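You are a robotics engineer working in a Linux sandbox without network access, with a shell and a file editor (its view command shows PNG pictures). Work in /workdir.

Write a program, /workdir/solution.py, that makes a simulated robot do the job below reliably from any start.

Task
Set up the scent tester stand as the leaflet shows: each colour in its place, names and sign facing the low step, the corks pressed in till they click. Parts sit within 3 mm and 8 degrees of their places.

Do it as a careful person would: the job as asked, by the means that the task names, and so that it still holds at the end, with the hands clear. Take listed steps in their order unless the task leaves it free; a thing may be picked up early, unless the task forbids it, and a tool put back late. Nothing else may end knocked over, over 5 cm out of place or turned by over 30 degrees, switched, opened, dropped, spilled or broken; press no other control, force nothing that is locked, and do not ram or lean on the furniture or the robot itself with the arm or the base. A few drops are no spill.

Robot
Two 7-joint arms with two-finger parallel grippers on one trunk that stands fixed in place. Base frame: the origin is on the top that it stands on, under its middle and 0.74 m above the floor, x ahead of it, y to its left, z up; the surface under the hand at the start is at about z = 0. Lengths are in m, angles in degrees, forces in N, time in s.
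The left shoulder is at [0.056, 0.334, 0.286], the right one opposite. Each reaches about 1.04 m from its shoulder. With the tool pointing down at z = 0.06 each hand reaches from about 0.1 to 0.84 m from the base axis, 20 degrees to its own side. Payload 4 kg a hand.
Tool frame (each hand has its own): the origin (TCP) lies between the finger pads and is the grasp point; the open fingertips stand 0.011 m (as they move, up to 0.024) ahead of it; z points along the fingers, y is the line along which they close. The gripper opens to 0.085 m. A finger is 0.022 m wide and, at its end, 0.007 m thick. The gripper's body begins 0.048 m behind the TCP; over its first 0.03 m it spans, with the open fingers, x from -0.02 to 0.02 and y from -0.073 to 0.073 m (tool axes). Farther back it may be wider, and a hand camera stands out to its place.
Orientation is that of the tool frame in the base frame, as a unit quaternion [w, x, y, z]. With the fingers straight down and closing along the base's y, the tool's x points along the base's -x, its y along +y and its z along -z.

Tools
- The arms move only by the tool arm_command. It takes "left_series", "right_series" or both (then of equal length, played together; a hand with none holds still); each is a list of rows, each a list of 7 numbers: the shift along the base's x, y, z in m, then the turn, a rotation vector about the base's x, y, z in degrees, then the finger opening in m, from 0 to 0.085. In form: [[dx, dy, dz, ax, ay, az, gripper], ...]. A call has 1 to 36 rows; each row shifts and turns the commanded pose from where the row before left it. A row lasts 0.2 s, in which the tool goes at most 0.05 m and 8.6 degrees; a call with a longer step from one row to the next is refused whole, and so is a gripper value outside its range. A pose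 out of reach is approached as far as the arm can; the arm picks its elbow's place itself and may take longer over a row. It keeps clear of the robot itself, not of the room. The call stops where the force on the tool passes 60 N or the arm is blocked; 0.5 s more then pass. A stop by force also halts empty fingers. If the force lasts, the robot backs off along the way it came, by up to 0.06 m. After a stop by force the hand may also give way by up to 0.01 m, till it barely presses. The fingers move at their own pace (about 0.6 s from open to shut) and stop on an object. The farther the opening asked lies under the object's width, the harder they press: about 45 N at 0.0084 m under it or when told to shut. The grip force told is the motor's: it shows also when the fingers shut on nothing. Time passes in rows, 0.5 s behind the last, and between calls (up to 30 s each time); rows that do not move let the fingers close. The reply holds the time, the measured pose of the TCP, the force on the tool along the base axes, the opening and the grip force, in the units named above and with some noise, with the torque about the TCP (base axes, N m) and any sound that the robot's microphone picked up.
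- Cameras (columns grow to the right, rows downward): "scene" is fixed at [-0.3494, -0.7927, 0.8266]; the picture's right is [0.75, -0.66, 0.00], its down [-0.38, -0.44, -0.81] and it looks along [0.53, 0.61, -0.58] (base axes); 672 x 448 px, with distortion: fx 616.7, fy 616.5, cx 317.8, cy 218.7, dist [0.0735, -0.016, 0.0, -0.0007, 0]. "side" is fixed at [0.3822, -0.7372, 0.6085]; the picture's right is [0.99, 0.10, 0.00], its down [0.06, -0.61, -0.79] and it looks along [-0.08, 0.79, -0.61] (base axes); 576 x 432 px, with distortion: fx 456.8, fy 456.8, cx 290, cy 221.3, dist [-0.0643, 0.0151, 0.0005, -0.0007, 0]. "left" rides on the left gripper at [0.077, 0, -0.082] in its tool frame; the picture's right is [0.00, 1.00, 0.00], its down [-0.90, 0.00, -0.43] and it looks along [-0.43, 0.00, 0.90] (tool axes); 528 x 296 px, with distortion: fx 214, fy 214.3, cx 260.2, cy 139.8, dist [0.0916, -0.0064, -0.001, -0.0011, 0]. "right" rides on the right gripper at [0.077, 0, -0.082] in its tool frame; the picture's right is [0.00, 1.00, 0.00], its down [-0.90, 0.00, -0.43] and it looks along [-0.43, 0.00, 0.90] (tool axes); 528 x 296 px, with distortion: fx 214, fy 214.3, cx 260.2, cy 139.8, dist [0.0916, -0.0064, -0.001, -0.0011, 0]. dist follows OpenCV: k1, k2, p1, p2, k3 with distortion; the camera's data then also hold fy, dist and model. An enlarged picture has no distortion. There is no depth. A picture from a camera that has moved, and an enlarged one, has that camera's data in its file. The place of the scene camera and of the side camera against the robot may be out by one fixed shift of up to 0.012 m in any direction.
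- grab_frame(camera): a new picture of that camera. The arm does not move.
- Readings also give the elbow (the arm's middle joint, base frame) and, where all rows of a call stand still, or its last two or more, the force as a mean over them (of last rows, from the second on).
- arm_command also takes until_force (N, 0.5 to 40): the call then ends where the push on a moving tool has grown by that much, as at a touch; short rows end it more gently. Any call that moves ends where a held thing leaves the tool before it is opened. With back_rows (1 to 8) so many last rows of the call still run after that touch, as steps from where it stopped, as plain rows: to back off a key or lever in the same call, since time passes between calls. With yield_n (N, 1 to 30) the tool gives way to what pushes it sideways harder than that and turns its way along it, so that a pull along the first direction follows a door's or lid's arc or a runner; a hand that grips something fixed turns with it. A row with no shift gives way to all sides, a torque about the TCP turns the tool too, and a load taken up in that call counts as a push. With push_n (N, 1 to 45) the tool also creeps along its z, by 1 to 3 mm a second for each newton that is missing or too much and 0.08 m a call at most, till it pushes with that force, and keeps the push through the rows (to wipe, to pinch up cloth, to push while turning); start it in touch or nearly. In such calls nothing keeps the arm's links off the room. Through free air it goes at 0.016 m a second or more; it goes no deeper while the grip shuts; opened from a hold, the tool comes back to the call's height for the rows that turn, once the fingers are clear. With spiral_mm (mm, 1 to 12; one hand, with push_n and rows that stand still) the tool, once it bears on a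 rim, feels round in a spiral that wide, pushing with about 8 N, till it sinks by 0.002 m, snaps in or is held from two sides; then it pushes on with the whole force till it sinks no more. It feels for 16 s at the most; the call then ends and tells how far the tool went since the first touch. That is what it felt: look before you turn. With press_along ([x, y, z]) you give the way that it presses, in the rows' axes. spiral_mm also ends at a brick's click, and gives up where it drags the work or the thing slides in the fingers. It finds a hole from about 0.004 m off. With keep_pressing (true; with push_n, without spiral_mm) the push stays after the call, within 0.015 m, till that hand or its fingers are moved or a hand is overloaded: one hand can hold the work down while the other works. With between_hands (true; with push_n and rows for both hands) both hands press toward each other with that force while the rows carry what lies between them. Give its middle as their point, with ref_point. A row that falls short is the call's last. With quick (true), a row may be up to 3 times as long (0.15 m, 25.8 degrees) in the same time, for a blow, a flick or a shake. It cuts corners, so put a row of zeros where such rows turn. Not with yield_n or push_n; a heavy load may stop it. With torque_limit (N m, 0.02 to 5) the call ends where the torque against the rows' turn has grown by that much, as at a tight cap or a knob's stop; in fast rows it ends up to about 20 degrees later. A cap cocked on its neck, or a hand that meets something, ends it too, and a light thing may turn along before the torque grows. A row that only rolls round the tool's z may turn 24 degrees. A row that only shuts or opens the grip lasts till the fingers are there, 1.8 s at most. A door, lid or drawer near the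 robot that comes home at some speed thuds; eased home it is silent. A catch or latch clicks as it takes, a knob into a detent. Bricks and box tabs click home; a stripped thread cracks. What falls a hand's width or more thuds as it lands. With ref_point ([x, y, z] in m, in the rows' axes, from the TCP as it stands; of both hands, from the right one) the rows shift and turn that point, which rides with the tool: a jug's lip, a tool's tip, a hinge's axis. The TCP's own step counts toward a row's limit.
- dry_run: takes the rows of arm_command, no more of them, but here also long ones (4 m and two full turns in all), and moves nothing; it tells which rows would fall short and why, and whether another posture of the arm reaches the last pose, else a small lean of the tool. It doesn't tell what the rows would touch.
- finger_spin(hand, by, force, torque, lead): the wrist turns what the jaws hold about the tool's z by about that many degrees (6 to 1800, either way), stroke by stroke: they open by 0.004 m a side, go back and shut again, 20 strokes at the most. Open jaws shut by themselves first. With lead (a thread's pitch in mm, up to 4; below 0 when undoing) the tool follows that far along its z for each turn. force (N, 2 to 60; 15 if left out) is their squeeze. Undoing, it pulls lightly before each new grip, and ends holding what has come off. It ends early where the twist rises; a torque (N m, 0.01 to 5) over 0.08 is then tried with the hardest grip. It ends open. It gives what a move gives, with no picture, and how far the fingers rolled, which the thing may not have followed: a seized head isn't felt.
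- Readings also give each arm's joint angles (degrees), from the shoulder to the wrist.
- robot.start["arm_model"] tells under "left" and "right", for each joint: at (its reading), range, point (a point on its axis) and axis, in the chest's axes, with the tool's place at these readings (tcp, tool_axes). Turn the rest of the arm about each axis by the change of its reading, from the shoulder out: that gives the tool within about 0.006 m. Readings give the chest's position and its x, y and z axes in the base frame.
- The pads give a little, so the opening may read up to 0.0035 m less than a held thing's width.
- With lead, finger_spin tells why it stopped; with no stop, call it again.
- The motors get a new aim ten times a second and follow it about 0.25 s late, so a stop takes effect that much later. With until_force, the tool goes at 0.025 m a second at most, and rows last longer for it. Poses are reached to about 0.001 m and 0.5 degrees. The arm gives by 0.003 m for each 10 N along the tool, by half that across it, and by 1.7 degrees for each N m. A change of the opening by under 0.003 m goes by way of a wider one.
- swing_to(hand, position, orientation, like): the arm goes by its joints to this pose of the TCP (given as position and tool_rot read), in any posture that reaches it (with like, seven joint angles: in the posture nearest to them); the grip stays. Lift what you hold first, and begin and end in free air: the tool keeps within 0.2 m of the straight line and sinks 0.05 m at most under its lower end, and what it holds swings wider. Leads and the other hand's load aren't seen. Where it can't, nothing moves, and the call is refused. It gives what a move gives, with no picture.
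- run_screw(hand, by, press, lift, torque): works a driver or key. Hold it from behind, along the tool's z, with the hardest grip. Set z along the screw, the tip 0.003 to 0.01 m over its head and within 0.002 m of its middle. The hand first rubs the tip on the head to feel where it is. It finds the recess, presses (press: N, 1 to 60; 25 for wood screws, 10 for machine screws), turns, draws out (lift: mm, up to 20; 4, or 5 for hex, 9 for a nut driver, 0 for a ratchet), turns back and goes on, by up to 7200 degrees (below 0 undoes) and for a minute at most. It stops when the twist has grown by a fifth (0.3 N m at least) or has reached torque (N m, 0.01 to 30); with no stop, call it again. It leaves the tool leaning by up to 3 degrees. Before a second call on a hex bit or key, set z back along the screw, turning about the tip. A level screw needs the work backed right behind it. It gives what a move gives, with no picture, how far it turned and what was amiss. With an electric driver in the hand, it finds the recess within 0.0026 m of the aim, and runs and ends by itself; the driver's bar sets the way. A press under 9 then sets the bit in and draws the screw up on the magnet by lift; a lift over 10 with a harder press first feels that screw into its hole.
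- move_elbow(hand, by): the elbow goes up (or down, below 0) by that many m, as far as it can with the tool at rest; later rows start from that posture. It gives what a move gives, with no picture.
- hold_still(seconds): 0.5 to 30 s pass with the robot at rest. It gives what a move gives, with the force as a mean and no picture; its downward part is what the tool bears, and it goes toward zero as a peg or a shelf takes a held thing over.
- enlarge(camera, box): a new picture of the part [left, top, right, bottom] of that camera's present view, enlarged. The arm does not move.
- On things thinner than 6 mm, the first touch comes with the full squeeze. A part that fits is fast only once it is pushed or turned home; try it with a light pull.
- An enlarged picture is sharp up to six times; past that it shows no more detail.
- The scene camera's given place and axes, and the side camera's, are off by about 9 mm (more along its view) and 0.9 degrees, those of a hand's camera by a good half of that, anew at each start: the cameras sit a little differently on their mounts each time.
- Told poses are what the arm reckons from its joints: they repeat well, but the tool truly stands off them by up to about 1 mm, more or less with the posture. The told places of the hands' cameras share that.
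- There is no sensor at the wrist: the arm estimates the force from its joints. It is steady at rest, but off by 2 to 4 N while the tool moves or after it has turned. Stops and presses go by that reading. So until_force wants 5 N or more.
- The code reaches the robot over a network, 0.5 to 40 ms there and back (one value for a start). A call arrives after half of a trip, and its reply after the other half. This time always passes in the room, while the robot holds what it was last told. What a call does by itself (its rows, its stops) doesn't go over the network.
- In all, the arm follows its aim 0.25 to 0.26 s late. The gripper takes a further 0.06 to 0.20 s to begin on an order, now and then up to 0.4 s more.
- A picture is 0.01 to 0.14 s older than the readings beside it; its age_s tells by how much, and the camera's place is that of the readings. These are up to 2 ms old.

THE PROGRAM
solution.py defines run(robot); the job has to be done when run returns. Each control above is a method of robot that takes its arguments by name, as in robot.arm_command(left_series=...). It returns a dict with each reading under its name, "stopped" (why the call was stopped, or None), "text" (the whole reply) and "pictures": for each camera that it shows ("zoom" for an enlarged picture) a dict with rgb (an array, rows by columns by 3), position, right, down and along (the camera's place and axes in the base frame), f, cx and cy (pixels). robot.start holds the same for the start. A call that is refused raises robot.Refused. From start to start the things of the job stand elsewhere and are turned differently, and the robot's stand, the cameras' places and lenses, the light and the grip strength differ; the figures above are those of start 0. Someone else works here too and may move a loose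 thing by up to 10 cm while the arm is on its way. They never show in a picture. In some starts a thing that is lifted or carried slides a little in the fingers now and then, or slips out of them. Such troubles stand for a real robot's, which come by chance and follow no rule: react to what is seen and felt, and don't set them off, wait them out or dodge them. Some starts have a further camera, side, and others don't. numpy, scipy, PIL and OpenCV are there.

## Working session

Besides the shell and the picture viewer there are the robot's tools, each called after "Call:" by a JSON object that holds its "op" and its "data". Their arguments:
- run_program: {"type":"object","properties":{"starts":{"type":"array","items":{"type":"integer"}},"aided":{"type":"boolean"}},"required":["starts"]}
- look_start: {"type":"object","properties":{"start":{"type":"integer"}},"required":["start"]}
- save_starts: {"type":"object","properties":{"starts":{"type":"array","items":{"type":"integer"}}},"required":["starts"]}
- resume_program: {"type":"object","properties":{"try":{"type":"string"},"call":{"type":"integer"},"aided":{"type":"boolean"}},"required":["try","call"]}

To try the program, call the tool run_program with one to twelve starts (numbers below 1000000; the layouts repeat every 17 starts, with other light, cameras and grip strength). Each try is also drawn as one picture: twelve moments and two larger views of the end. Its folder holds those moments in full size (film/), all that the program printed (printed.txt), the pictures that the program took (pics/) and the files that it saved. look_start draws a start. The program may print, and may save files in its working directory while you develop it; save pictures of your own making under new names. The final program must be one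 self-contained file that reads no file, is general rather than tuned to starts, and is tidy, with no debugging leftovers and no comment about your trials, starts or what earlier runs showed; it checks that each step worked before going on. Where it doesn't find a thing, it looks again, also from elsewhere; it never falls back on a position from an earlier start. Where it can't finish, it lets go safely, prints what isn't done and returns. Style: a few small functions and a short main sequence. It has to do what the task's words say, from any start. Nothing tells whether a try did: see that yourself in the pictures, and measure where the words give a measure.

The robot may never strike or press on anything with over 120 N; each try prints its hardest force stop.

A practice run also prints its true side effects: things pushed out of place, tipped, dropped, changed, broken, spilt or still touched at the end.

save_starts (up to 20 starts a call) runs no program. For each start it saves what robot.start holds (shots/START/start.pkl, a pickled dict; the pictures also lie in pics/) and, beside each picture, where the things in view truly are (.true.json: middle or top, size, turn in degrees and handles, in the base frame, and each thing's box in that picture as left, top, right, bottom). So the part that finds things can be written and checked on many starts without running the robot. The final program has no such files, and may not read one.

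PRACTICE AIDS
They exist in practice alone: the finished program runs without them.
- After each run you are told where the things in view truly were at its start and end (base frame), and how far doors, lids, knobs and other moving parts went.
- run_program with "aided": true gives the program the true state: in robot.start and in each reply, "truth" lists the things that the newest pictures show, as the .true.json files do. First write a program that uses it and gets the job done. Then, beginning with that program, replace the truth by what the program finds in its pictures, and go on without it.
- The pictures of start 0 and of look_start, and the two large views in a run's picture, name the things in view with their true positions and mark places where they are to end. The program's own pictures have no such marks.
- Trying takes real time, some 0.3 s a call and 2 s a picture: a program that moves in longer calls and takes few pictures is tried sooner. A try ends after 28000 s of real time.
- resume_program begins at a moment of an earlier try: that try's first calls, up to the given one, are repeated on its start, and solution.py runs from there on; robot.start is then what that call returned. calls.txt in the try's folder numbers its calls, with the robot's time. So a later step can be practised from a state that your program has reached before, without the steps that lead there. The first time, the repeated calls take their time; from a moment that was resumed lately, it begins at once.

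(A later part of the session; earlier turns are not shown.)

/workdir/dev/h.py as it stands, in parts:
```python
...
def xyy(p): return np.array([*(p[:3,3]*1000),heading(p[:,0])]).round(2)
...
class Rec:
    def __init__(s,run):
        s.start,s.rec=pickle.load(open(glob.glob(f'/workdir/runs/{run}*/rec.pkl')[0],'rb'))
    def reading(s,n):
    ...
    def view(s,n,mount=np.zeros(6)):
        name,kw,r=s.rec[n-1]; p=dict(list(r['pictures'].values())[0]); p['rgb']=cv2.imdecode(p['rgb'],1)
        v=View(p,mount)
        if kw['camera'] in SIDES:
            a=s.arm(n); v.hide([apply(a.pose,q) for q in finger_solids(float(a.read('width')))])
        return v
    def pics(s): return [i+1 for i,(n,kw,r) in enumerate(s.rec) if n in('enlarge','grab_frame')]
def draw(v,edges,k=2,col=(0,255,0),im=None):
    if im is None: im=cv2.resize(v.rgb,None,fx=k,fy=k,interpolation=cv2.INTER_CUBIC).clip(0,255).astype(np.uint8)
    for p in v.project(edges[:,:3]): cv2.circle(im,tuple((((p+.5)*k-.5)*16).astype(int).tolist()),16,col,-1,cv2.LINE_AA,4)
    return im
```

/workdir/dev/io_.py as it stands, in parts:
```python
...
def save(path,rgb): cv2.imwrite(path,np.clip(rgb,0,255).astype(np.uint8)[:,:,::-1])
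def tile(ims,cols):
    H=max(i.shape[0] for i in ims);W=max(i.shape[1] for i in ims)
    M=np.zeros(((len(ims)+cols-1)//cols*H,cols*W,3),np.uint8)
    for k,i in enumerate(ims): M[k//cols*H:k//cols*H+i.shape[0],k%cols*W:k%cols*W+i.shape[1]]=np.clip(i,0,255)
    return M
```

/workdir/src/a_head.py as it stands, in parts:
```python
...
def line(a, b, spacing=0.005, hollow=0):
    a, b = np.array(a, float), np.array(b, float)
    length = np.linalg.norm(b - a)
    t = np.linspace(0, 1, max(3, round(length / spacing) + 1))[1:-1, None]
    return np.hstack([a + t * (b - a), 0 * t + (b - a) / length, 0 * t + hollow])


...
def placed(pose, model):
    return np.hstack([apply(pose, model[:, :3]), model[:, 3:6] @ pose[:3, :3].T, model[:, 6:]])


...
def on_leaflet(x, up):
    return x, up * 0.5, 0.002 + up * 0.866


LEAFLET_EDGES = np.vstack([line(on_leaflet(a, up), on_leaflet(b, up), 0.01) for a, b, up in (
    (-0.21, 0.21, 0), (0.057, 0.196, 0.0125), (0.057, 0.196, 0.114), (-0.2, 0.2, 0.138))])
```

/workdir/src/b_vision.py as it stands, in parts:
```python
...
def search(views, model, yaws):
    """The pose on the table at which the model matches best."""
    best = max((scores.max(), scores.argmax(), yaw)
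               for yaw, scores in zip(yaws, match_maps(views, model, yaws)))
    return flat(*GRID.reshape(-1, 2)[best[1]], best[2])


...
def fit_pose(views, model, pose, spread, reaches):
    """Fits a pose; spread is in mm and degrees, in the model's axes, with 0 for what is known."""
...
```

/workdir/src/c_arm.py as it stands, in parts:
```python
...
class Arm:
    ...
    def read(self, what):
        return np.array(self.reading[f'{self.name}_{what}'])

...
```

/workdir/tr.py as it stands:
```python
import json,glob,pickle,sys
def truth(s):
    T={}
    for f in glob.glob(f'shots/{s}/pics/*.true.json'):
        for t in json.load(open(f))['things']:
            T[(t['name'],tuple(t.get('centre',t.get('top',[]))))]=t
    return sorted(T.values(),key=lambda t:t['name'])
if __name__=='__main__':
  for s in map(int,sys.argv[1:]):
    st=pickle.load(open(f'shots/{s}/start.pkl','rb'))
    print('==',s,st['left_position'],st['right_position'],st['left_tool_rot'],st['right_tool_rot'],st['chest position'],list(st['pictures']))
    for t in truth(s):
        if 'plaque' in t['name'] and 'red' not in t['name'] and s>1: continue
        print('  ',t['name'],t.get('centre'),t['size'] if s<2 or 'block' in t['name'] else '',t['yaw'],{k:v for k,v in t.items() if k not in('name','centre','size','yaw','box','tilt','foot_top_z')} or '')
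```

Call:
{"op": "run_program", "data": {"starts": [1,2,3,6,8,9,11,13], "aided": true}}

```text
start 1: the program ran to its end; ended at 100 s after 54 calls; force stops 0; side effects: none; picture: runs/009_start1/film.png
truly, at the start (base frame, m): stepped tester block middle [0.352, 0.035, 0.023], turned -92.0 degrees; red scent tester middle [0.354, -0.409, 0.019], turned -171.0 degrees; red name plaque middle [0.293, 0.284, 0.023], turned -100.0 degrees; blue scent tester middle [0.306, -0.28, 0.019], turned 68.0 degrees; blue name plaque middle [0.358, 0.333, 0.023], turned -100.0 degrees; green scent tester middle [0.467, -0.367, 0.019], turned 113.0 degrees; green name plaque middle [0.315, 0.402, 0.023], turned -100.0 degrees; yellow scent tester middle [0.184, -0.068, 0.019], turned 125.0 degrees; yellow name plaque middle [0.348, 0.274, 0.023], turned -100.0 degrees; black scent tester middle [0.452, -0.177, 0.019], turned -121.0 degrees; black name plaque middle [0.304, 0.343, 0.023], turned -100.0 degrees; purple scent tester middle [0.376, -0.332, 0.019], turned -118.0 degrees; purple name plaque middle [0.369, 0.392, 0.023], turned -100.0 degrees; tester sign middle [0.412, 0.323, 0.051], turned -100.0 degrees; steel shaker middle [0.197, 0.093, 0.024], turned -14.0 degrees; tester cork middle [0.257, -0.344, 0.01], turned 61.0 degrees
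truly, at the end (base frame, m): stepped tester block middle [0.352, 0.035, 0.023], turned -92.0 degrees; red scent tester middle [0.354, -0.409, 0.019], turned -171.0 degrees; red name plaque middle [0.293, 0.284, 0.023], turned -100.0 degrees; blue scent tester middle [0.306, -0.28, 0.019], turned 68.0 degrees; blue name plaque middle [0.358, 0.333, 0.023], turned -100.0 degrees; green scent tester middle [0.467, -0.367, 0.019], turned 113.0 degrees; green name plaque middle [0.315, 0.402, 0.023], turned -100.0 degrees; yellow scent tester middle [0.184, -0.068, 0.019], turned 125.0 degrees; yellow name plaque middle [0.348, 0.274, 0.023], turned -100.0 degrees; black scent tester middle [0.452, -0.177, 0.019], turned -121.0 degrees; black name plaque middle [0.304, 0.343, 0.023], turned -100.0 degrees; purple scent tester middle [0.376, -0.332, 0.019], turned -118.0 degrees; purple name plaque middle [0.369, 0.392, 0.023], turned -100.0 degrees; tester sign middle [0.412, 0.323, 0.051], turned -100.0 degrees; steel shaker middle [0.197, 0.093, 0.024], turned -14.0 degrees; tester cork middle [0.257, -0.344, 0.01], turned 61.0 degrees

start 2: the program ran to its end; ended at 101 s after 54 calls; force stops 0; side effects: none; picture: runs/009_start2/film.png
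truly, at the start (base frame, m): stepped tester block middle [0.271, 0.124, 0.023], turned 5.0 degrees; red scent tester middle [0.163, -0.15, 0.019], turned 4.0 degrees; red name plaque middle [0.275, 0.288, 0.023], turned -83.0 degrees; blue scent tester middle [0.071, 0.215, 0.019], turned -9.0 degrees; blue name plaque middle [0.321, 0.355, 0.023], turned -83.0 degrees; green scent tester middle [-0.027, -0.126, 0.019], turned 54.0 degrees; green name plaque middle [0.259, 0.407, 0.023], turned -83.0 degrees; yellow scent tester middle [0.201, -0.034, 0.019], turned 0.0 degrees; yellow name plaque middle [0.329, 0.295, 0.023], turned -83.0 degrees; black scent tester middle [0.549, -0.249, 0.019], turned 66.0 degrees; black name plaque middle [0.267, 0.347, 0.023], turned -83.0 degrees; purple scent tester middle [0.289, -0.058, 0.019], turned 142.0 degrees; purple name plaque middle [0.313, 0.414, 0.023], turned -83.0 degrees; tester sign middle [0.376, 0.362, 0.051], turned -83.0 degrees; steel shaker middle [0.06, 0.085, 0.024], turned -175.0 degrees; tester cork middle [0.1, 0.023, 0.01], turned -96.0 degrees
truly, at the end (base frame, m): stepped tester block middle [0.271, 0.124, 0.023], turned 5.0 degrees; red scent tester middle [0.163, -0.15, 0.019], turned 4.0 degrees; red name plaque middle [0.275, 0.288, 0.023], turned -83.0 degrees; blue scent tester middle [0.071, 0.215, 0.019], turned -9.0 degrees; blue name plaque middle [0.321, 0.355, 0.023], turned -83.0 degrees; green scent tester middle [-0.027, -0.126, 0.019], turned 54.0 degrees; green name plaque middle [0.259, 0.407, 0.023], turned -83.0 degrees; yellow scent tester middle [0.201, -0.034, 0.019], turned 0.0 degrees; yellow name plaque middle [0.329, 0.295, 0.023], turned -83.0 degrees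; black scent tester middle [0.549, -0.249, 0.019], turned 66.0 degrees; black name plaque middle [0.267, 0.347, 0.023], turned -83.0 degrees; purple scent tester middle [0.289, -0.058, 0.019], turned 142.0 degrees; purple name plaque middle [0.313, 0.414, 0.023], turned -83.0 degrees; tester sign middle [0.376, 0.362, 0.051], turned -83.0 degrees; steel shaker middle [0.06, 0.085, 0.024], turned -175.0 degrees; tester cork middle [0.1, 0.023, 0.01], turned -96.0 degrees

start 3: the program ran to its end; ended at 100 s after 54 calls; force stops 0; side effects: none; picture: runs/009_start3/film.png
truly, at the start (base frame, m): stepped tester block middle [0.38, 0.032, 0.023], turned 0.0 degrees; red scent tester middle [0.443, -0.38, 0.019], turned -104.0 degrees; red name plaque middle [0.286, 0.218, 0.023], turned -100.0 degrees; blue scent tester middle [0.447, -0.201, 0.019], turned -86.0 degrees; blue name plaque middle [0.351, 0.267, 0.023], turned -100.0 degrees; green scent tester middle [0.194, -0.158, 0.019], turned 60.0 degrees; green name plaque middle [0.308, 0.336, 0.023], turned -100.0 degrees; yellow scent tester middle [0.139, -0.263, 0.019], turned -97.0 degrees; yellow name plaque middle [0.34, 0.208, 0.023], turned -100.0 degrees; black scent tester middle [0.665, -0.354, 0.019], turned 20.0 degrees; black name plaque middle [0.297, 0.277, 0.023], turned -100.0 degrees; purple scent tester middle [0.342, -0.17, 0.019], turned -164.0 degrees; purple name plaque middle [0.362, 0.326, 0.023], turned -100.0 degrees; tester sign middle [0.405, 0.257, 0.051], turned -100.0 degrees; steel shaker middle [0.181, 0.076, 0.024], turned 98.0 degrees; tester cork middle [0.39, -0.1, 0.01], turned -104.0 degrees
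truly, at the end (base frame, m): stepped tester block middle [0.38, 0.032, 0.023], turned 0.0 degrees; red scent tester middle [0.443, -0.38, 0.019], turned -104.0 degrees; red name plaque middle [0.286, 0.218, 0.023], turned -100.0 degrees; blue scent tester middle [0.447, -0.201, 0.019], turned -86.0 degrees; blue name plaque middle [0.351, 0.267, 0.023], turned -100.0 degrees; green scent tester middle [0.194, -0.158, 0.019], turned 60.0 degrees; green name plaque middle [0.308, 0.336, 0.023], turned -100.0 degrees; yellow scent tester middle [0.139, -0.263, 0.019], turned -97.0 degrees; yellow name plaque middle [0.34, 0.208, 0.023], turned -100.0 degrees; black scent tester middle [0.665, -0.354, 0.019], turned 20.0 degrees; black name plaque middle [0.297, 0.277, 0.023], turned -100.0 degrees; purple scent tester middle [0.342, -0.17, 0.019], turned -164.0 degrees; purple name plaque middle [0.362, 0.326, 0.023], turned -100.0 degrees; tester sign middle [0.405, 0.257, 0.051], turned -100.0 degrees; steel shaker middle [0.181, 0.076, 0.024], turned 98.0 degrees; tester cork middle [0.39, -0.1, 0.01], turned -104.0 degrees

start 6: the program ran to its end; ended at 101 s after 54 calls; force stops 0; side effects: none; picture: runs/009_start6/film.png
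truly, at the start (base frame, m): stepped tester block middle [0.213, 0.026, 0.023], turned -91.0 degrees; red scent tester middle [0.155, -0.165, 0.019], turned 169.0 degrees; red name plaque middle [0.204, 0.227, 0.023], turned -82.0 degrees; blue scent tester middle [0.304, -0.288, 0.019], turned 10.0 degrees; blue name plaque middle [0.25, 0.294, 0.023], turned -82.0 degrees; green scent tester middle [0.189, -0.249, 0.019], turned -74.0 degrees; green name plaque middle [0.186, 0.346, 0.023], turned -82.0 degrees; yellow scent tester middle [0.153, -0.33, 0.019], turned -90.0 degrees; yellow name plaque middle [0.258, 0.235, 0.023], turned -82.0 degrees; black scent tester middle [0.01, -0.248, 0.019], turned 69.0 degrees; black name plaque middle [0.195, 0.286, 0.023], turned -82.0 degrees; purple scent tester middle [0.37, -0.428, 0.019], turned 15.0 degrees; purple name plaque middle [0.241, 0.354, 0.023], turned -82.0 degrees; tester sign middle [0.304, 0.302, 0.051], turned -82.0 degrees; steel shaker middle [0.064, 0.229, 0.024], turned 67.0 degrees; tester cork middle [0.367, 0.103, 0.01], turned -77.0 degrees
truly, at the end (base frame, m): stepped tester block middle [0.213, 0.026, 0.023], turned -91.0 degrees; red scent tester middle [0.155, -0.165, 0.019], turned 169.0 degrees; red name plaque middle [0.204, 0.227, 0.023], turned -82.0 degrees; blue scent tester middle [0.304, -0.288, 0.019], turned 10.0 degrees; blue name plaque middle [0.25, 0.294, 0.023], turned -82.0 degrees; green scent tester middle [0.189, -0.249, 0.019], turned -74.0 degrees; green name plaque middle [0.186, 0.346, 0.023], turned -82.0 degrees; yellow scent tester middle [0.153, -0.33, 0.019], turned -90.0 degrees; yellow name plaque middle [0.258, 0.235, 0.023], turned -82.0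 degrees; black scent tester middle [0.01, -0.248, 0.019], turned 69.0 degrees; black name plaque middle [0.195, 0.286, 0.023], turned -82.0 degrees; purple scent tester middle [0.37, -0.428, 0.019], turned 15.0 degrees; purple name plaque middle [0.241, 0.354, 0.023], turned -82.0 degrees; tester sign middle [0.304, 0.302, 0.051], turned -82.0 degrees; steel shaker middle [0.064, 0.229, 0.024], turned 67.0 degrees; tester cork middle [0.367, 0.103, 0.01], turned -77.0 degrees

start 8: the program ran to its end; ended at 100 s after 54 calls; force stops 0; side effects: none; picture: runs/009_start8/film.png
truly, at the start (base frame, m): stepped tester block middle [0.213, 0.078, 0.023], turned 1.0 degrees; red scent tester middle [0.205, -0.113, 0.019], turned -47.0 degrees; red name plaque middle [0.328, 0.233, 0.023], turned -80.0 degrees; blue scent tester middle [0.268, -0.411, 0.019], turned -152.0 degrees; blue name plaque middle [0.372, 0.301, 0.023], turned -80.0 degrees; green scent tester middle [0.35, -0.295, 0.019], turned 89.0 degrees; green name plaque middle [0.308, 0.351, 0.023], turned -80.0 degrees; yellow scent tester middle [0.402, -0.108, 0.019], turned 16.0 degrees; yellow name plaque middle [0.382, 0.242, 0.023], turned -80.0 degrees; black scent tester middle [0.257, -0.278, 0.019], turned 16.0 degrees; black name plaque middle [0.318, 0.292, 0.023], turned -80.0 degrees; purple scent tester middle [0.392, -0.029, 0.019], turned 1.0 degrees; purple name plaque middle [0.362, 0.36, 0.023], turned -80.0 degrees; tester sign middle [0.426, 0.31, 0.051], turned -80.0 degrees; steel shaker middle [0.156, 0.312, 0.024], turned -127.0 degrees; tester cork middle [0.394, 0.158, 0.01], turned -139.0 degrees
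truly, at the end (base frame, m): stepped tester block middle [0.213, 0.078, 0.023], turned 1.0 degrees; red scent tester middle [0.205, -0.113, 0.019], turned -47.0 degrees; red name plaque middle [0.328, 0.233, 0.023], turned -80.0 degrees; blue scent tester middle [0.268, -0.411, 0.019], turned -152.0 degrees; blue name plaque middle [0.372, 0.301, 0.023], turned -80.0 degrees; green scent tester middle [0.35, -0.295, 0.019], turned 89.0 degrees; green name plaque middle [0.308, 0.351, 0.023], turned -80.0 degrees; yellow scent tester middle [0.402, -0.108, 0.019], turned 16.0 degrees; yellow name plaque middle [0.382, 0.242, 0.023], turned -80.0 degrees; black scent tester middle [0.257, -0.278, 0.019], turned 16.0 degrees; black name plaque middle [0.318, 0.292, 0.023], turned -80.0 degrees; purple scent tester middle [0.392, -0.029, 0.019], turned 1.0 degrees; purple name plaque middle [0.362, 0.36, 0.023], turned -80.0 degrees; tester sign middle [0.426, 0.31, 0.051], turned -80.0 degrees; steel shaker middle [0.156, 0.312, 0.024], turned -127.0 degrees; tester cork middle [0.394, 0.158, 0.01], turned -139.0 degrees

start 9: the program ran to its end; ended at 101 s after 54 calls; force stops 0; side effects: none; picture: runs/009_start9/film.png
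truly, at the start (base frame, m): stepped tester block middle [0.386, 0.046, 0.023], turned -85.0 degrees; red scent tester middle [0.353, -0.258, 0.019], turned 38.0 degrees; red name plaque middle [0.378, 0.25, 0.023], turned -59.0 degrees; blue scent tester middle [0.487, -0.259, 0.019], turned 96.0 degrees; blue name plaque middle [0.395, 0.33, 0.023], turned -59.0 degrees; green scent tester middle [0.441, -0.351, 0.019], turned -159.0 degrees; green name plaque middle [0.317, 0.353, 0.023], turned -59.0 degrees; yellow scent tester middle [0.144, 0.023, 0.019], turned -72.0 degrees; yellow name plaque middle [0.426, 0.279, 0.023], turned -59.0 degrees; black scent tester middle [0.218, -0.038, 0.019], turned -71.0 degrees; black name plaque middle [0.347, 0.302, 0.023], turned -59.0 degrees; purple scent tester middle [0.341, -0.184, 0.019], turned -155.0 degrees; purple name plaque middle [0.364, 0.381, 0.023], turned -59.0 degrees; tester sign middle [0.442, 0.358, 0.051], turned -59.0 degrees; steel shaker middle [0.581, 0.336, 0.024], turned 165.0 degrees; tester cork middle [0.33, -0.432, 0.01], turned 62.0 degrees
truly, at the end (base frame, m): stepped tester block middle [0.386, 0.046, 0.023], turned -85.0 degrees; red scent tester middle [0.353, -0.258, 0.019], turned 38.0 degrees; red name plaque middle [0.378, 0.25, 0.023], turned -59.0 degrees; blue scent tester middle [0.487, -0.259, 0.019], turned 96.0 degrees; blue name plaque middle [0.395, 0.33, 0.023], turned -59.0 degrees; green scent tester middle [0.441, -0.351, 0.019], turned -159.0 degrees; green name plaque middle [0.317, 0.353, 0.023], turned -59.0 degrees; yellow scent tester middle [0.144, 0.023, 0.019], turned -72.0 degrees; yellow name plaque middle [0.426, 0.279, 0.023], turned -59.0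 degrees; black scent tester middle [0.218, -0.038, 0.019], turned -71.0 degrees; black name plaque middle [0.347, 0.302, 0.023], turned -59.0 degrees; purple scent tester middle [0.341, -0.184, 0.019], turned -155.0 degrees; purple name plaque middle [0.364, 0.381, 0.023], turned -59.0 degrees; tester sign middle [0.442, 0.358, 0.051], turned -59.0 degrees; steel shaker middle [0.581, 0.336, 0.024], turned 165.0 degrees; tester cork middle [0.33, -0.432, 0.01], turned 62.0 degrees

start 11: the program ran to its end; ended at 101 s after 54 calls; force stops 0; side effects: none; picture: runs/009_start11/film.png
truly, at the start (base frame, m): stepped tester block middle [0.375, -0.054, 0.023], turned -1.0 degrees; red scent tester middle [0.177, -0.106, 0.019], turned -179.0 degrees; red name plaque middle [0.321, 0.161, 0.023], turned -81.0 degrees; blue scent tester middle [0.37, -0.294, 0.019], turned -61.0 degrees; blue name plaque middle [0.366, 0.229, 0.023], turned -81.0 degrees; green scent tester middle [0.475, -0.421, 0.019], turned -85.0 degrees; green name plaque middle [0.302, 0.28, 0.023], turned -81.0 degrees; yellow scent tester middle [0.33, -0.192, 0.019], turned -172.0 degrees; yellow name plaque middle [0.375, 0.169, 0.023], turned -81.0 degrees; black scent tester middle [0.085, -0.45, 0.019], turned -69.0 degrees; black name plaque middle [0.311, 0.22, 0.023], turned -81.0 degrees; purple scent tester middle [0.403, -0.218, 0.019], turned -24.0 degrees; purple name plaque middle [0.357, 0.288, 0.023], turned -81.0 degrees; tester sign middle [0.42, 0.237, 0.051], turned -81.0 degrees; steel shaker middle [0.137, 0.021, 0.024], turned 83.0 degrees; tester cork middle [0.315, -0.386, 0.01], turned -118.0 degrees
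truly, at the end (base frame, m): stepped tester block middle [0.375, -0.054, 0.023], turned -1.0 degrees; red scent tester middle [0.177, -0.106, 0.019], turned -179.0 degrees; red name plaque middle [0.321, 0.161, 0.023], turned -81.0 degrees; blue scent tester middle [0.37, -0.294, 0.019], turned -61.0 degrees; blue name plaque middle [0.366, 0.229, 0.023], turned -81.0 degrees; green scent tester middle [0.475, -0.421, 0.019], turned -85.0 degrees; green name plaque middle [0.302, 0.28, 0.023], turned -81.0 degrees; yellow scent tester middle [0.33, -0.192, 0.019], turned -172.0 degrees; yellow name plaque middle [0.375, 0.169, 0.023], turned -81.0 degrees; black scent tester middle [0.085, -0.45, 0.019], turned -69.0 degrees; black name plaque middle [0.311, 0.22, 0.023], turned -81.0 degrees; purple scent tester middle [0.403, -0.218, 0.019], turned -24.0 degrees; purple name plaque middle [0.357, 0.288, 0.023], turned -81.0 degrees; tester sign middle [0.42, 0.237, 0.051], turned -81.0 degrees; steel shaker middle [0.137, 0.021, 0.024], turned 83.0 degrees; tester cork middle [0.315, -0.386, 0.01], turned -118.0 degrees

start 13: the program ran to its end; ended at 101 s after 54 calls; force stops 0; side effects: none; picture: runs/009_start13/film.png
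truly, at the start (base frame, m): stepped tester block middle [0.35, 0.01, 0.023], turned 97.0 degrees; red scent tester middle [0.243, -0.266, 0.019], turned 65.0 degrees; red name plaque middle [0.329, 0.284, 0.023], turned -89.0 degrees; blue scent tester middle [0.155, -0.071, 0.019], turned 33.0 degrees; blue name plaque middle [0.384, 0.345, 0.023], turned -89.0 degrees; green scent tester middle [0.411, -0.253, 0.019], turned -72.0 degrees; green name plaque middle [0.328, 0.404, 0.023], turned -89.0 degrees; yellow scent tester middle [0.482, -0.233, 0.019], turned 60.0 degrees; yellow name plaque middle [0.384, 0.285, 0.023], turned -89.0 degrees; black scent tester middle [0.339, -0.219, 0.019], turned -16.0 degrees; black name plaque middle [0.329, 0.344, 0.023], turned -89.0 degrees; purple scent tester middle [0.187, 0.027, 0.019], turned 152.0 degrees; purple name plaque middle [0.383, 0.405, 0.023], turned -89.0 degrees; tester sign middle [0.439, 0.345, 0.051], turned -89.0 degrees; steel shaker middle [0.171, 0.159, 0.024], turned 115.0 degrees; tester cork middle [0.139, -0.313, 0.01], turned -19.0 degrees
truly, at the end (base frame, m): stepped tester block middle [0.35, 0.01, 0.023], turned 97.0 degrees; red scent tester middle [0.243, -0.266, 0.019], turned 65.0 degrees; red name plaque middle [0.329, 0.284, 0.023], turned -89.0 degrees; blue scent tester middle [0.155, -0.071, 0.019], turned 33.0 degrees; blue name plaque middle [0.384, 0.345, 0.023], turned -89.0 degrees; green scent tester middle [0.411, -0.253, 0.019], turned -72.0 degrees; green name plaque middle [0.328, 0.404, 0.023], turned -89.0 degrees; yellow scent tester middle [0.482, -0.233, 0.019], turned 60.0 degrees; yellow name plaque middle [0.384, 0.285, 0.023], turned -89.0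 degrees; black scent tester middle [0.339, -0.219, 0.019], turned -16.0 degrees; black name plaque middle [0.329, 0.344, 0.023], turned -89.0 degrees; purple scent tester middle [0.187, 0.027, 0.019], turned 152.0 degrees; purple name plaque middle [0.383, 0.405, 0.023], turned -89.0 degrees; tester sign middle [0.439, 0.345, 0.051], turned -89.0 degrees; steel shaker middle [0.171, 0.159, 0.024], turned 115.0 degrees; tester cork middle [0.139, -0.313, 0.01], turned -19.0 degrees
```

```bash
cd /workdir && grep -h -E "calib|skip" runs/009_*/log.txt | cut -c1-170; cat > /tmp/t.py <<'E'
exec(open('/workdir/dev/h.py').read())
ims=[]
for s in (2,6,9,11):
    R=Rec(f'009_start{s}/'); P=[n for n in R.pics() if R.rec[n-1][0]=='grab_frame']
    ims+=[R.view(n).rgb for n in P]
save('/tmp/m.png',tile([cv2.resize(i,(462,259),interpolation=cv2.INTER_AREA) for i in ims],4))
E
python3 /tmp/t.py
```

```text
calib left [-1.255   1.3782 11.3119 -0.0599  0.1858  0.0523 -3.9775 -0.7039  1.088 ] 0.9644416718652526 [351.51  36.01   0.   -91.91]
calib right [-2.6743 -0.8336  0.5076  0.1522 -0.5003  0.4399  0.1633  0.0963 -0.2583] 0.9765865680837954 [351.6   35.84   0.   -92.17]
calib left [-1.3963  1.1231 -2.0004 -0.373  -0.1319 -0.0748  1.7014  2.5026 -0.908 ] 0.9754901960784313 [375.7  -53.5    0.    -0.91]
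calib right [ 2.4003  4.3305 -1.5909 -0.2088  0.0378 -0.5049  0.4583 -0.5369  0.1094] 0.9774252593044539 [376.15 -54.04   0.    -0.8 ]
calib left [ 6.4318 -3.6612 -0.085   0.045  -0.3451  0.2041 -3.1963  4.8659 -1.5549] 0.9776164549304295 [351.69  10.08   0.    97.45]
calib right [ 1.7428  0.7375 -7.9618  0.2015  0.0501  0.1132 -0.4583  0.1129  0.0631] 0.9841560024375381 [351.64   9.61   0.    97.51]
calib left [ 3.8516  4.2551  9.7965 -0.0795 -0.2304 -0.1664 -0.5226  5.538  -1.198 ] 0.9919254658385093 [270.9  123.45   0.     4.8 ]
calib right [-0.3625 -2.5626 -4.3712  0.0797  0.207   0.4243 -0.6235  0.098  -0.0871] 0.9504587155963303 [270.27 123.5    0.     4.71]
calib left [ 1.2382  1.9673 -2.0158 -0.1257  0.0592 -0.133  -1.6951  3.4057  0.2462] 0.9865113427345187 [380.3   33.41   0.     0.25]
calib right [ 2.0976 -1.6514  0.7901  0.2979  0.3891 -0.1932  0.7106  0.0057 -0.3749] 0.9847094801223242 [381.02  33.41   0.    -0.13]
calib left [-2.6386  2.5003  1.2306  0.2436 -0.3676 -0.2586 -1.3112  6.2661 -1.0855] 0.9626454378444581 [212.27  25.31   0.   -91.09]
calib right [-0.3815 -2.2773  7.7479  0.2011 -0.3161  0.3719 -0.2451 -0.777  -0.1393] 0.9883292383292384 [211.49  25.57   0.   -91.22]
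calib left [ 1.7042  7.6957 -4.2244 -0.3196  0.4343  0.0024 -8.5582  9.3453  0.846 ] 0.9847094801223242 [213.44  77.35   0.     0.85]
calib right [-1.2975 -2.5891 -7.1002  0.5013  0.2548  0.18    0.2355 -0.1184  0.2459] 0.9871638141809291 [213.68  77.23   0.     1.09]
calib left [ 1.7786 -0.6194 -1.975  -0.0721  0.1096 -0.2928 -0.063  -2.4494 -1.0448] 0.9533456108041743 [385.56  45.81   0.   -85.04]
calib right [-1.7564 -3.8086 12.769   0.1507 -0.1302  0.4316 -0.6143  0.3207  0.1023] 0.9767441860465116 [385.82  46.45   0.   -84.94]Traceback (most recent call last):
  File "/tmp/t.py", line 4, in <module>
    R=Rec(f'009_start{s}/'); P=[n for n in R.pics() if R.rec[n-1][0]=='grab_frame']
  File "<string>", line 12, in __init__
IndexError: list index out of range
```

View /tmp/m.png

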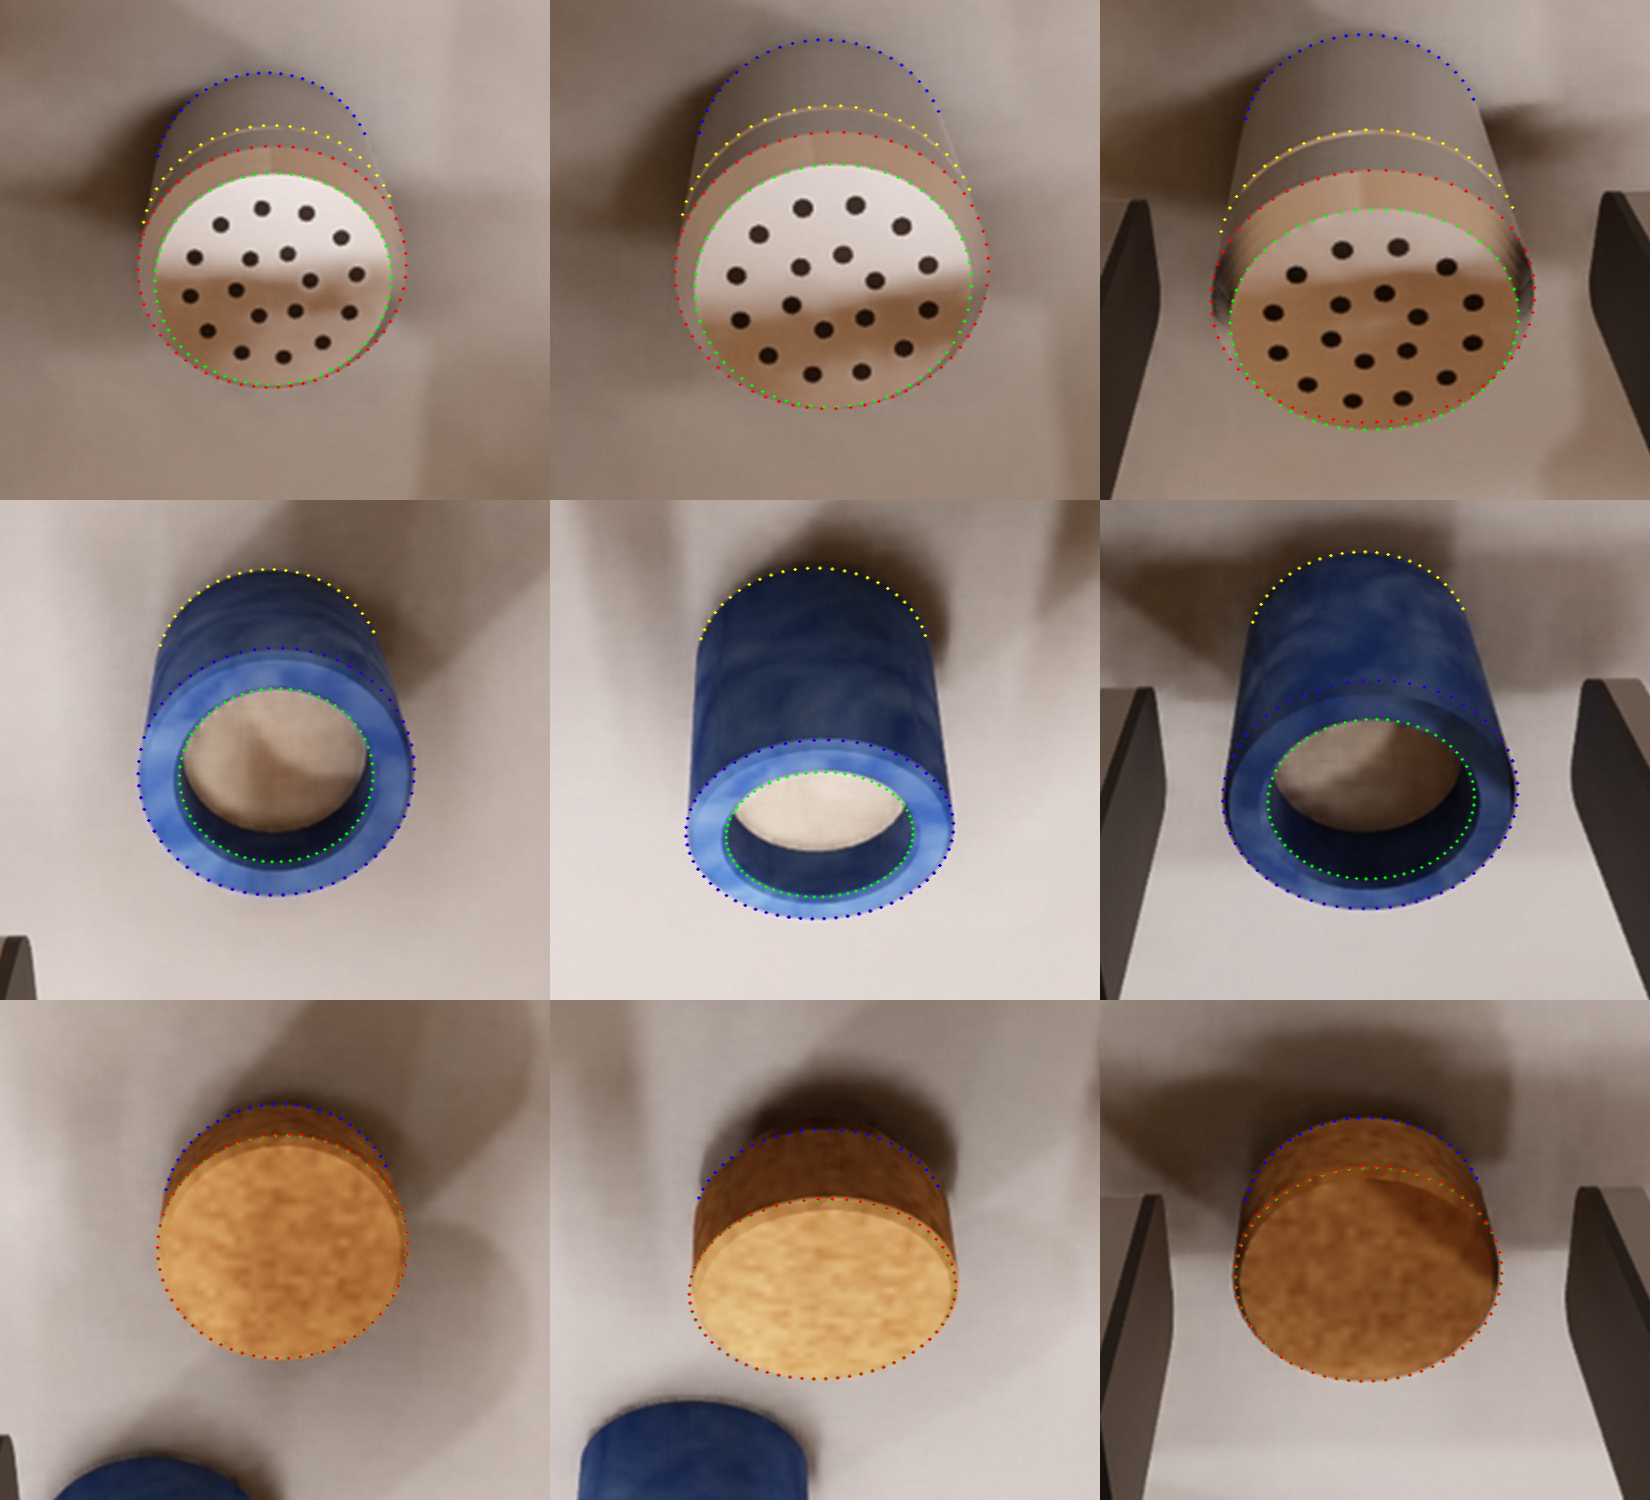

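```bash
cd /workdir && sed -i "s#glob.glob(f'/workdir/runs/{run}\*/rec.pkl')\[0\]#sorted(glob.glob(f'/workdir/runs/{run}/rec.pkl')+glob.glob(f'/workdir/runs/{run}_*/rec.pkl'))[0]#" dev/h.py && sed -i 's#{s}/#{s}#' /tmp/t.py && rm /tmp/m.png && python3 /tmp/t.py && ls /tmp/m.png
```

```text
/tmp/m.png
```

View /tmp/m.png

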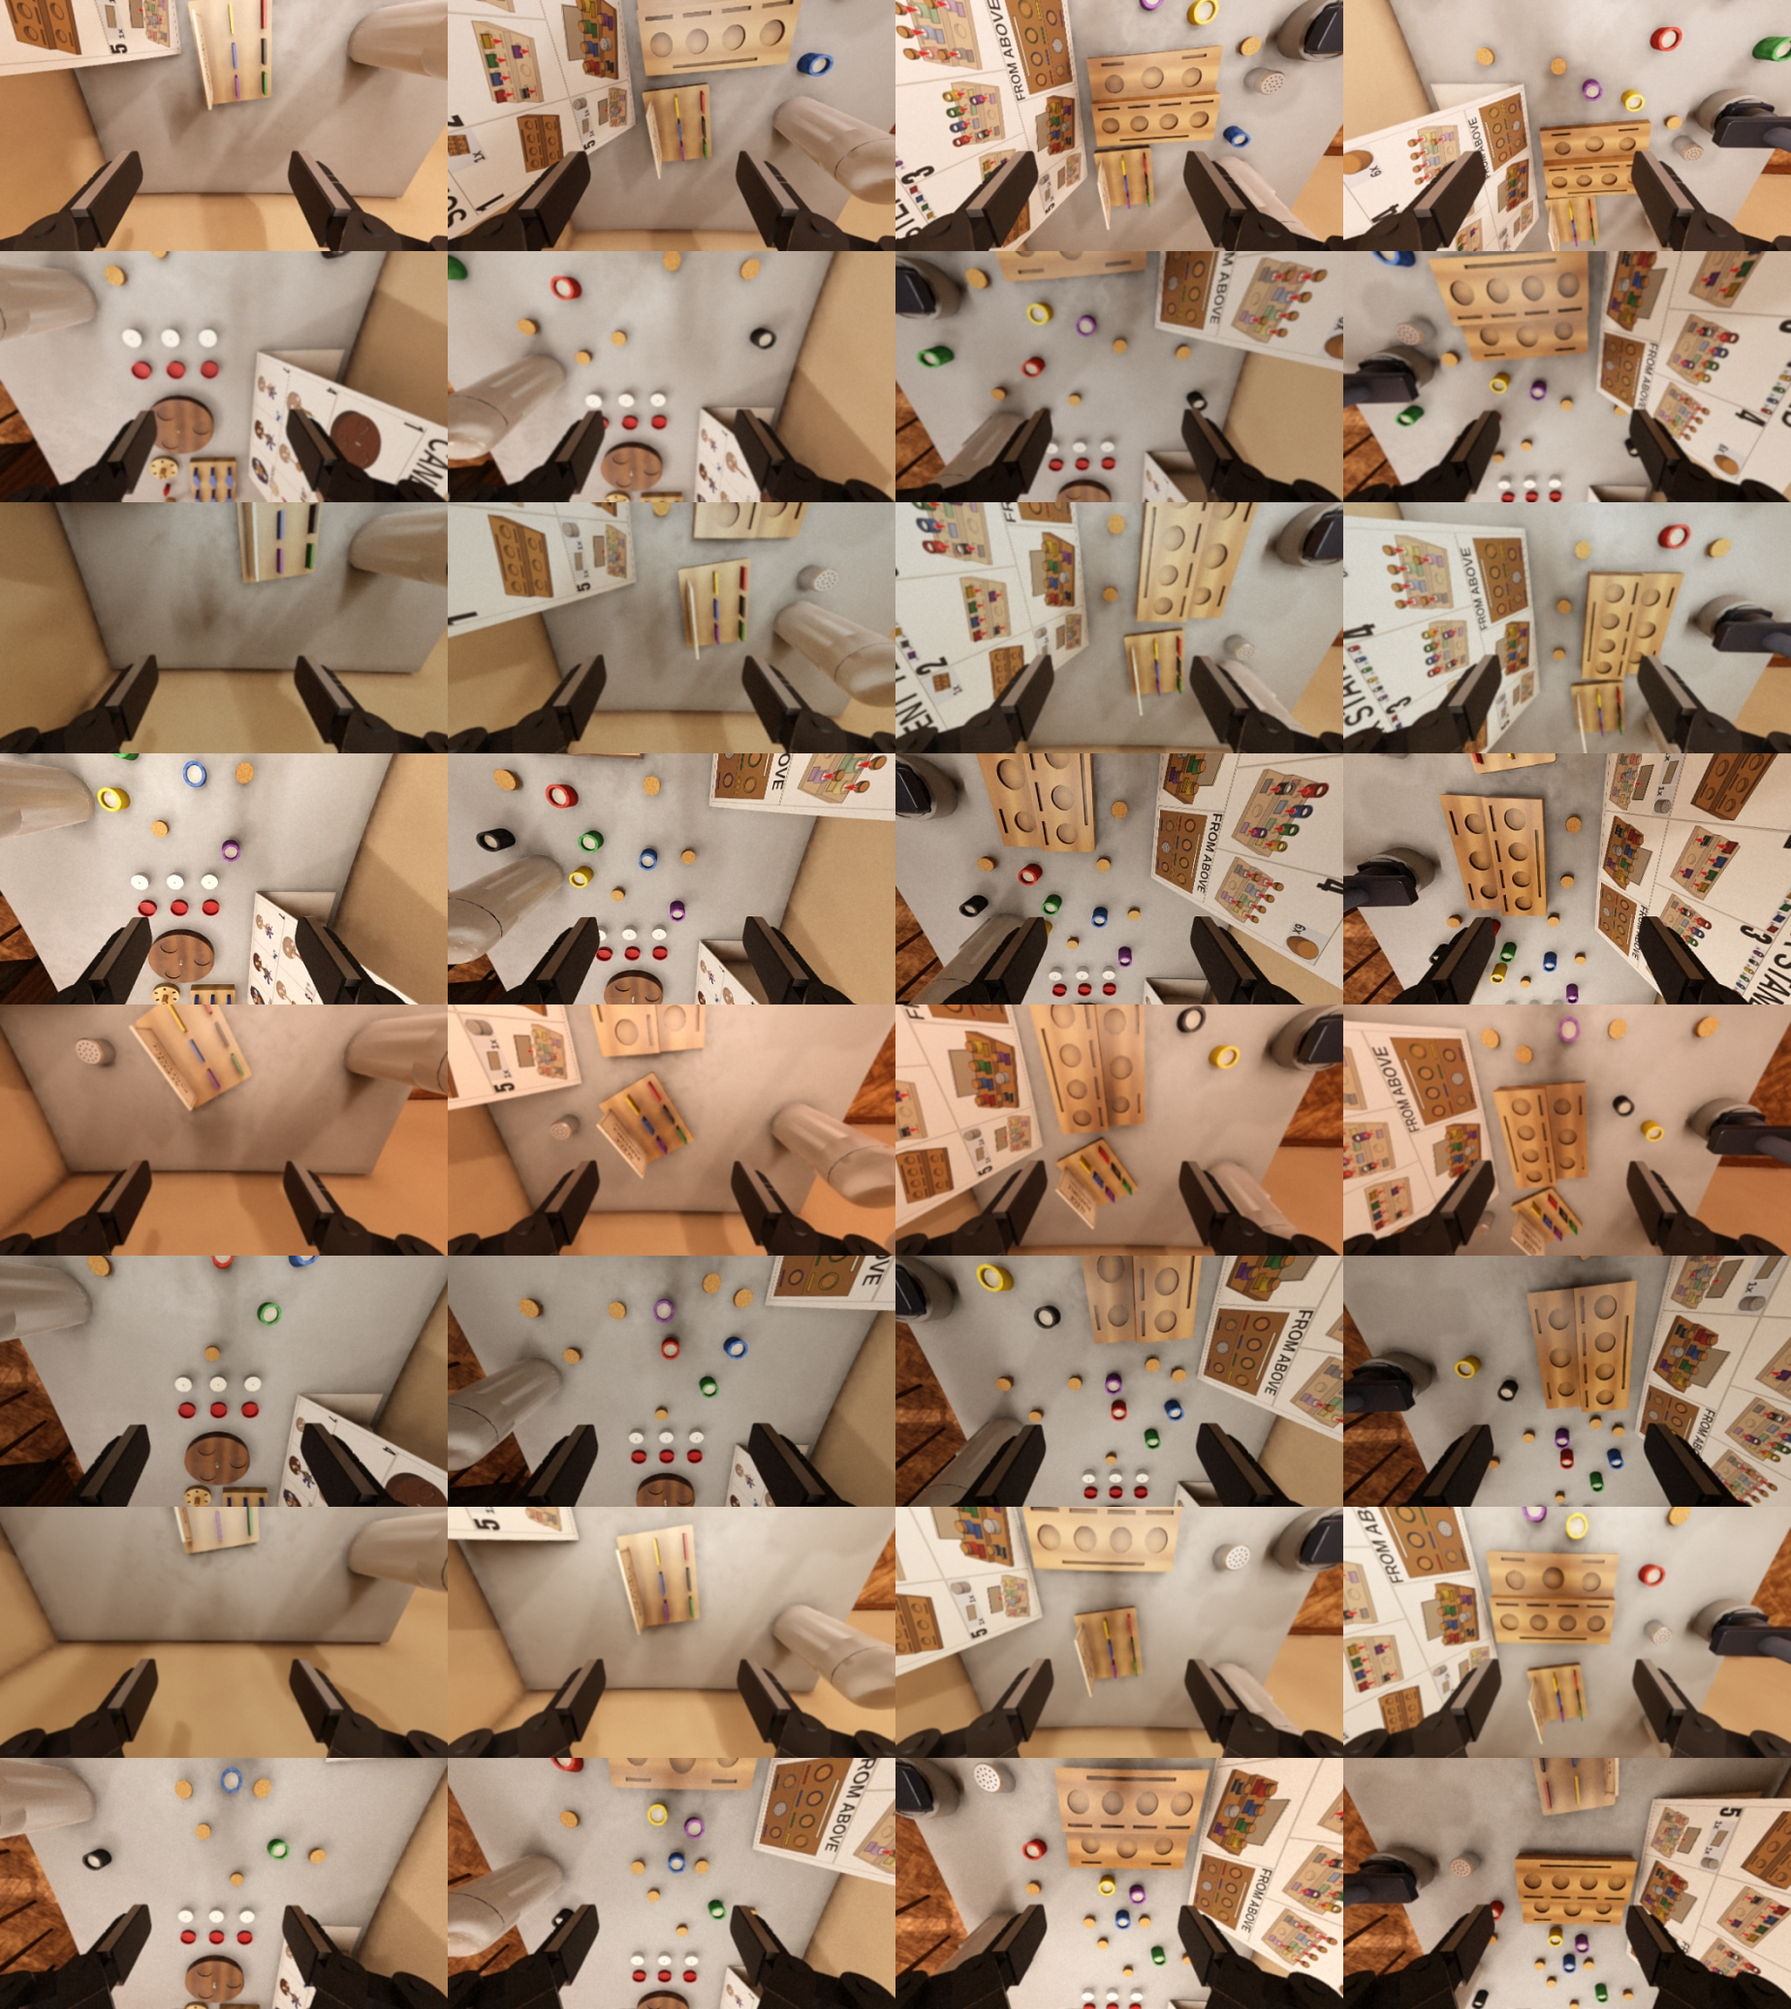

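```bash
cd /workdir && cat >> dev/h.py <<'E'
import re
from tr import truth
def mounts(run):
    t=open(sorted(glob.glob(f'/workdir/runs/{run}/log.txt')+glob.glob(f'/workdir/runs/{run}_*/log.txt'))[0]).read()
    return {n:np.array(v.split(),float)[:6] for n,v in re.findall(r'calib (\w+) \[(.*?)\]',t)}
def survey_views(run):
    R=Rec(run); m=mounts(run)
    return [R.view(n,m[R.rec[n-1][1]['camera']]) for n in R.pics() if R.rec[n-1][0]=='grab_frame'][:8]
E
cat > /tmp/t.py <<'E'
exec(open('/workdir/dev/h.py').read())
LE=np.vstack([LEAFLET_EDGES]+[line(on_leaflet(x,0),on_leaflet(x,.3),.01) for x in(-.21,.21)])
ims=[]
for s in (1,2,3,6,8,9,11,13):
    V=survey_views(f'009_start{s}'); t=time.time()
    P=search(V,LEAFLET_EDGES,range(-110,-69,2))
    Q,sh=fit_pose(V,LE,P,[20,5,0,0,0,2],[16,8,4,2,2])
    b=[t for t in truth(s) if 'block' in t['name']][0]
    print(s,xyy(P),xyy(Q),round(sh,2),b['centre'],round(time.time()-t,1))
    if s in (2,3,9): ims+=[draw(V[k],placed(Q,LE),1) for k in (1,3,6)]
save('/tmp/m.png',tile(ims,3))
E
python3 /tmp/t.py
```

```text
1 [536.  26.   0. -90.] [536.1   31.2    0.   -89.95] 0.79 [0.352, 0.035, 0.023] 1.9
2 [432. 138.   0. -88.] [431.66 142.96   0.   -88.8 ] 0.73 [0.271, 0.124, 0.023] 1.6
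3 [538. -14.   0. -90.] [537.12 -18.74   0.   -89.83] 0.74 [0.38, 0.032, 0.023] 1.6
6 [426.  30.   0. -90.] [425.96  27.48   0.   -89.46] 0.72 [0.213, 0.026, 0.023] 1.6
8 [486.  30.   0. -90.] [486.73  28.71   0.   -90.12] 0.88 [0.213, 0.078, 0.023] 1.9
9 [536.  24.   0. -90.] [535.69  30.65   0.   -90.03] 0.86 [0.386, 0.046, 0.023] 1.7
11 [534. -52.   0. -88.] [534.02 -55.87   0.   -88.18] 0.86 [0.375, -0.054, 0.023] 1.7
13 [538.  34.   0. -90.] [537.77  29.27   0.   -89.96] 0.79 [0.35, 0.01, 0.023] 2.0
```

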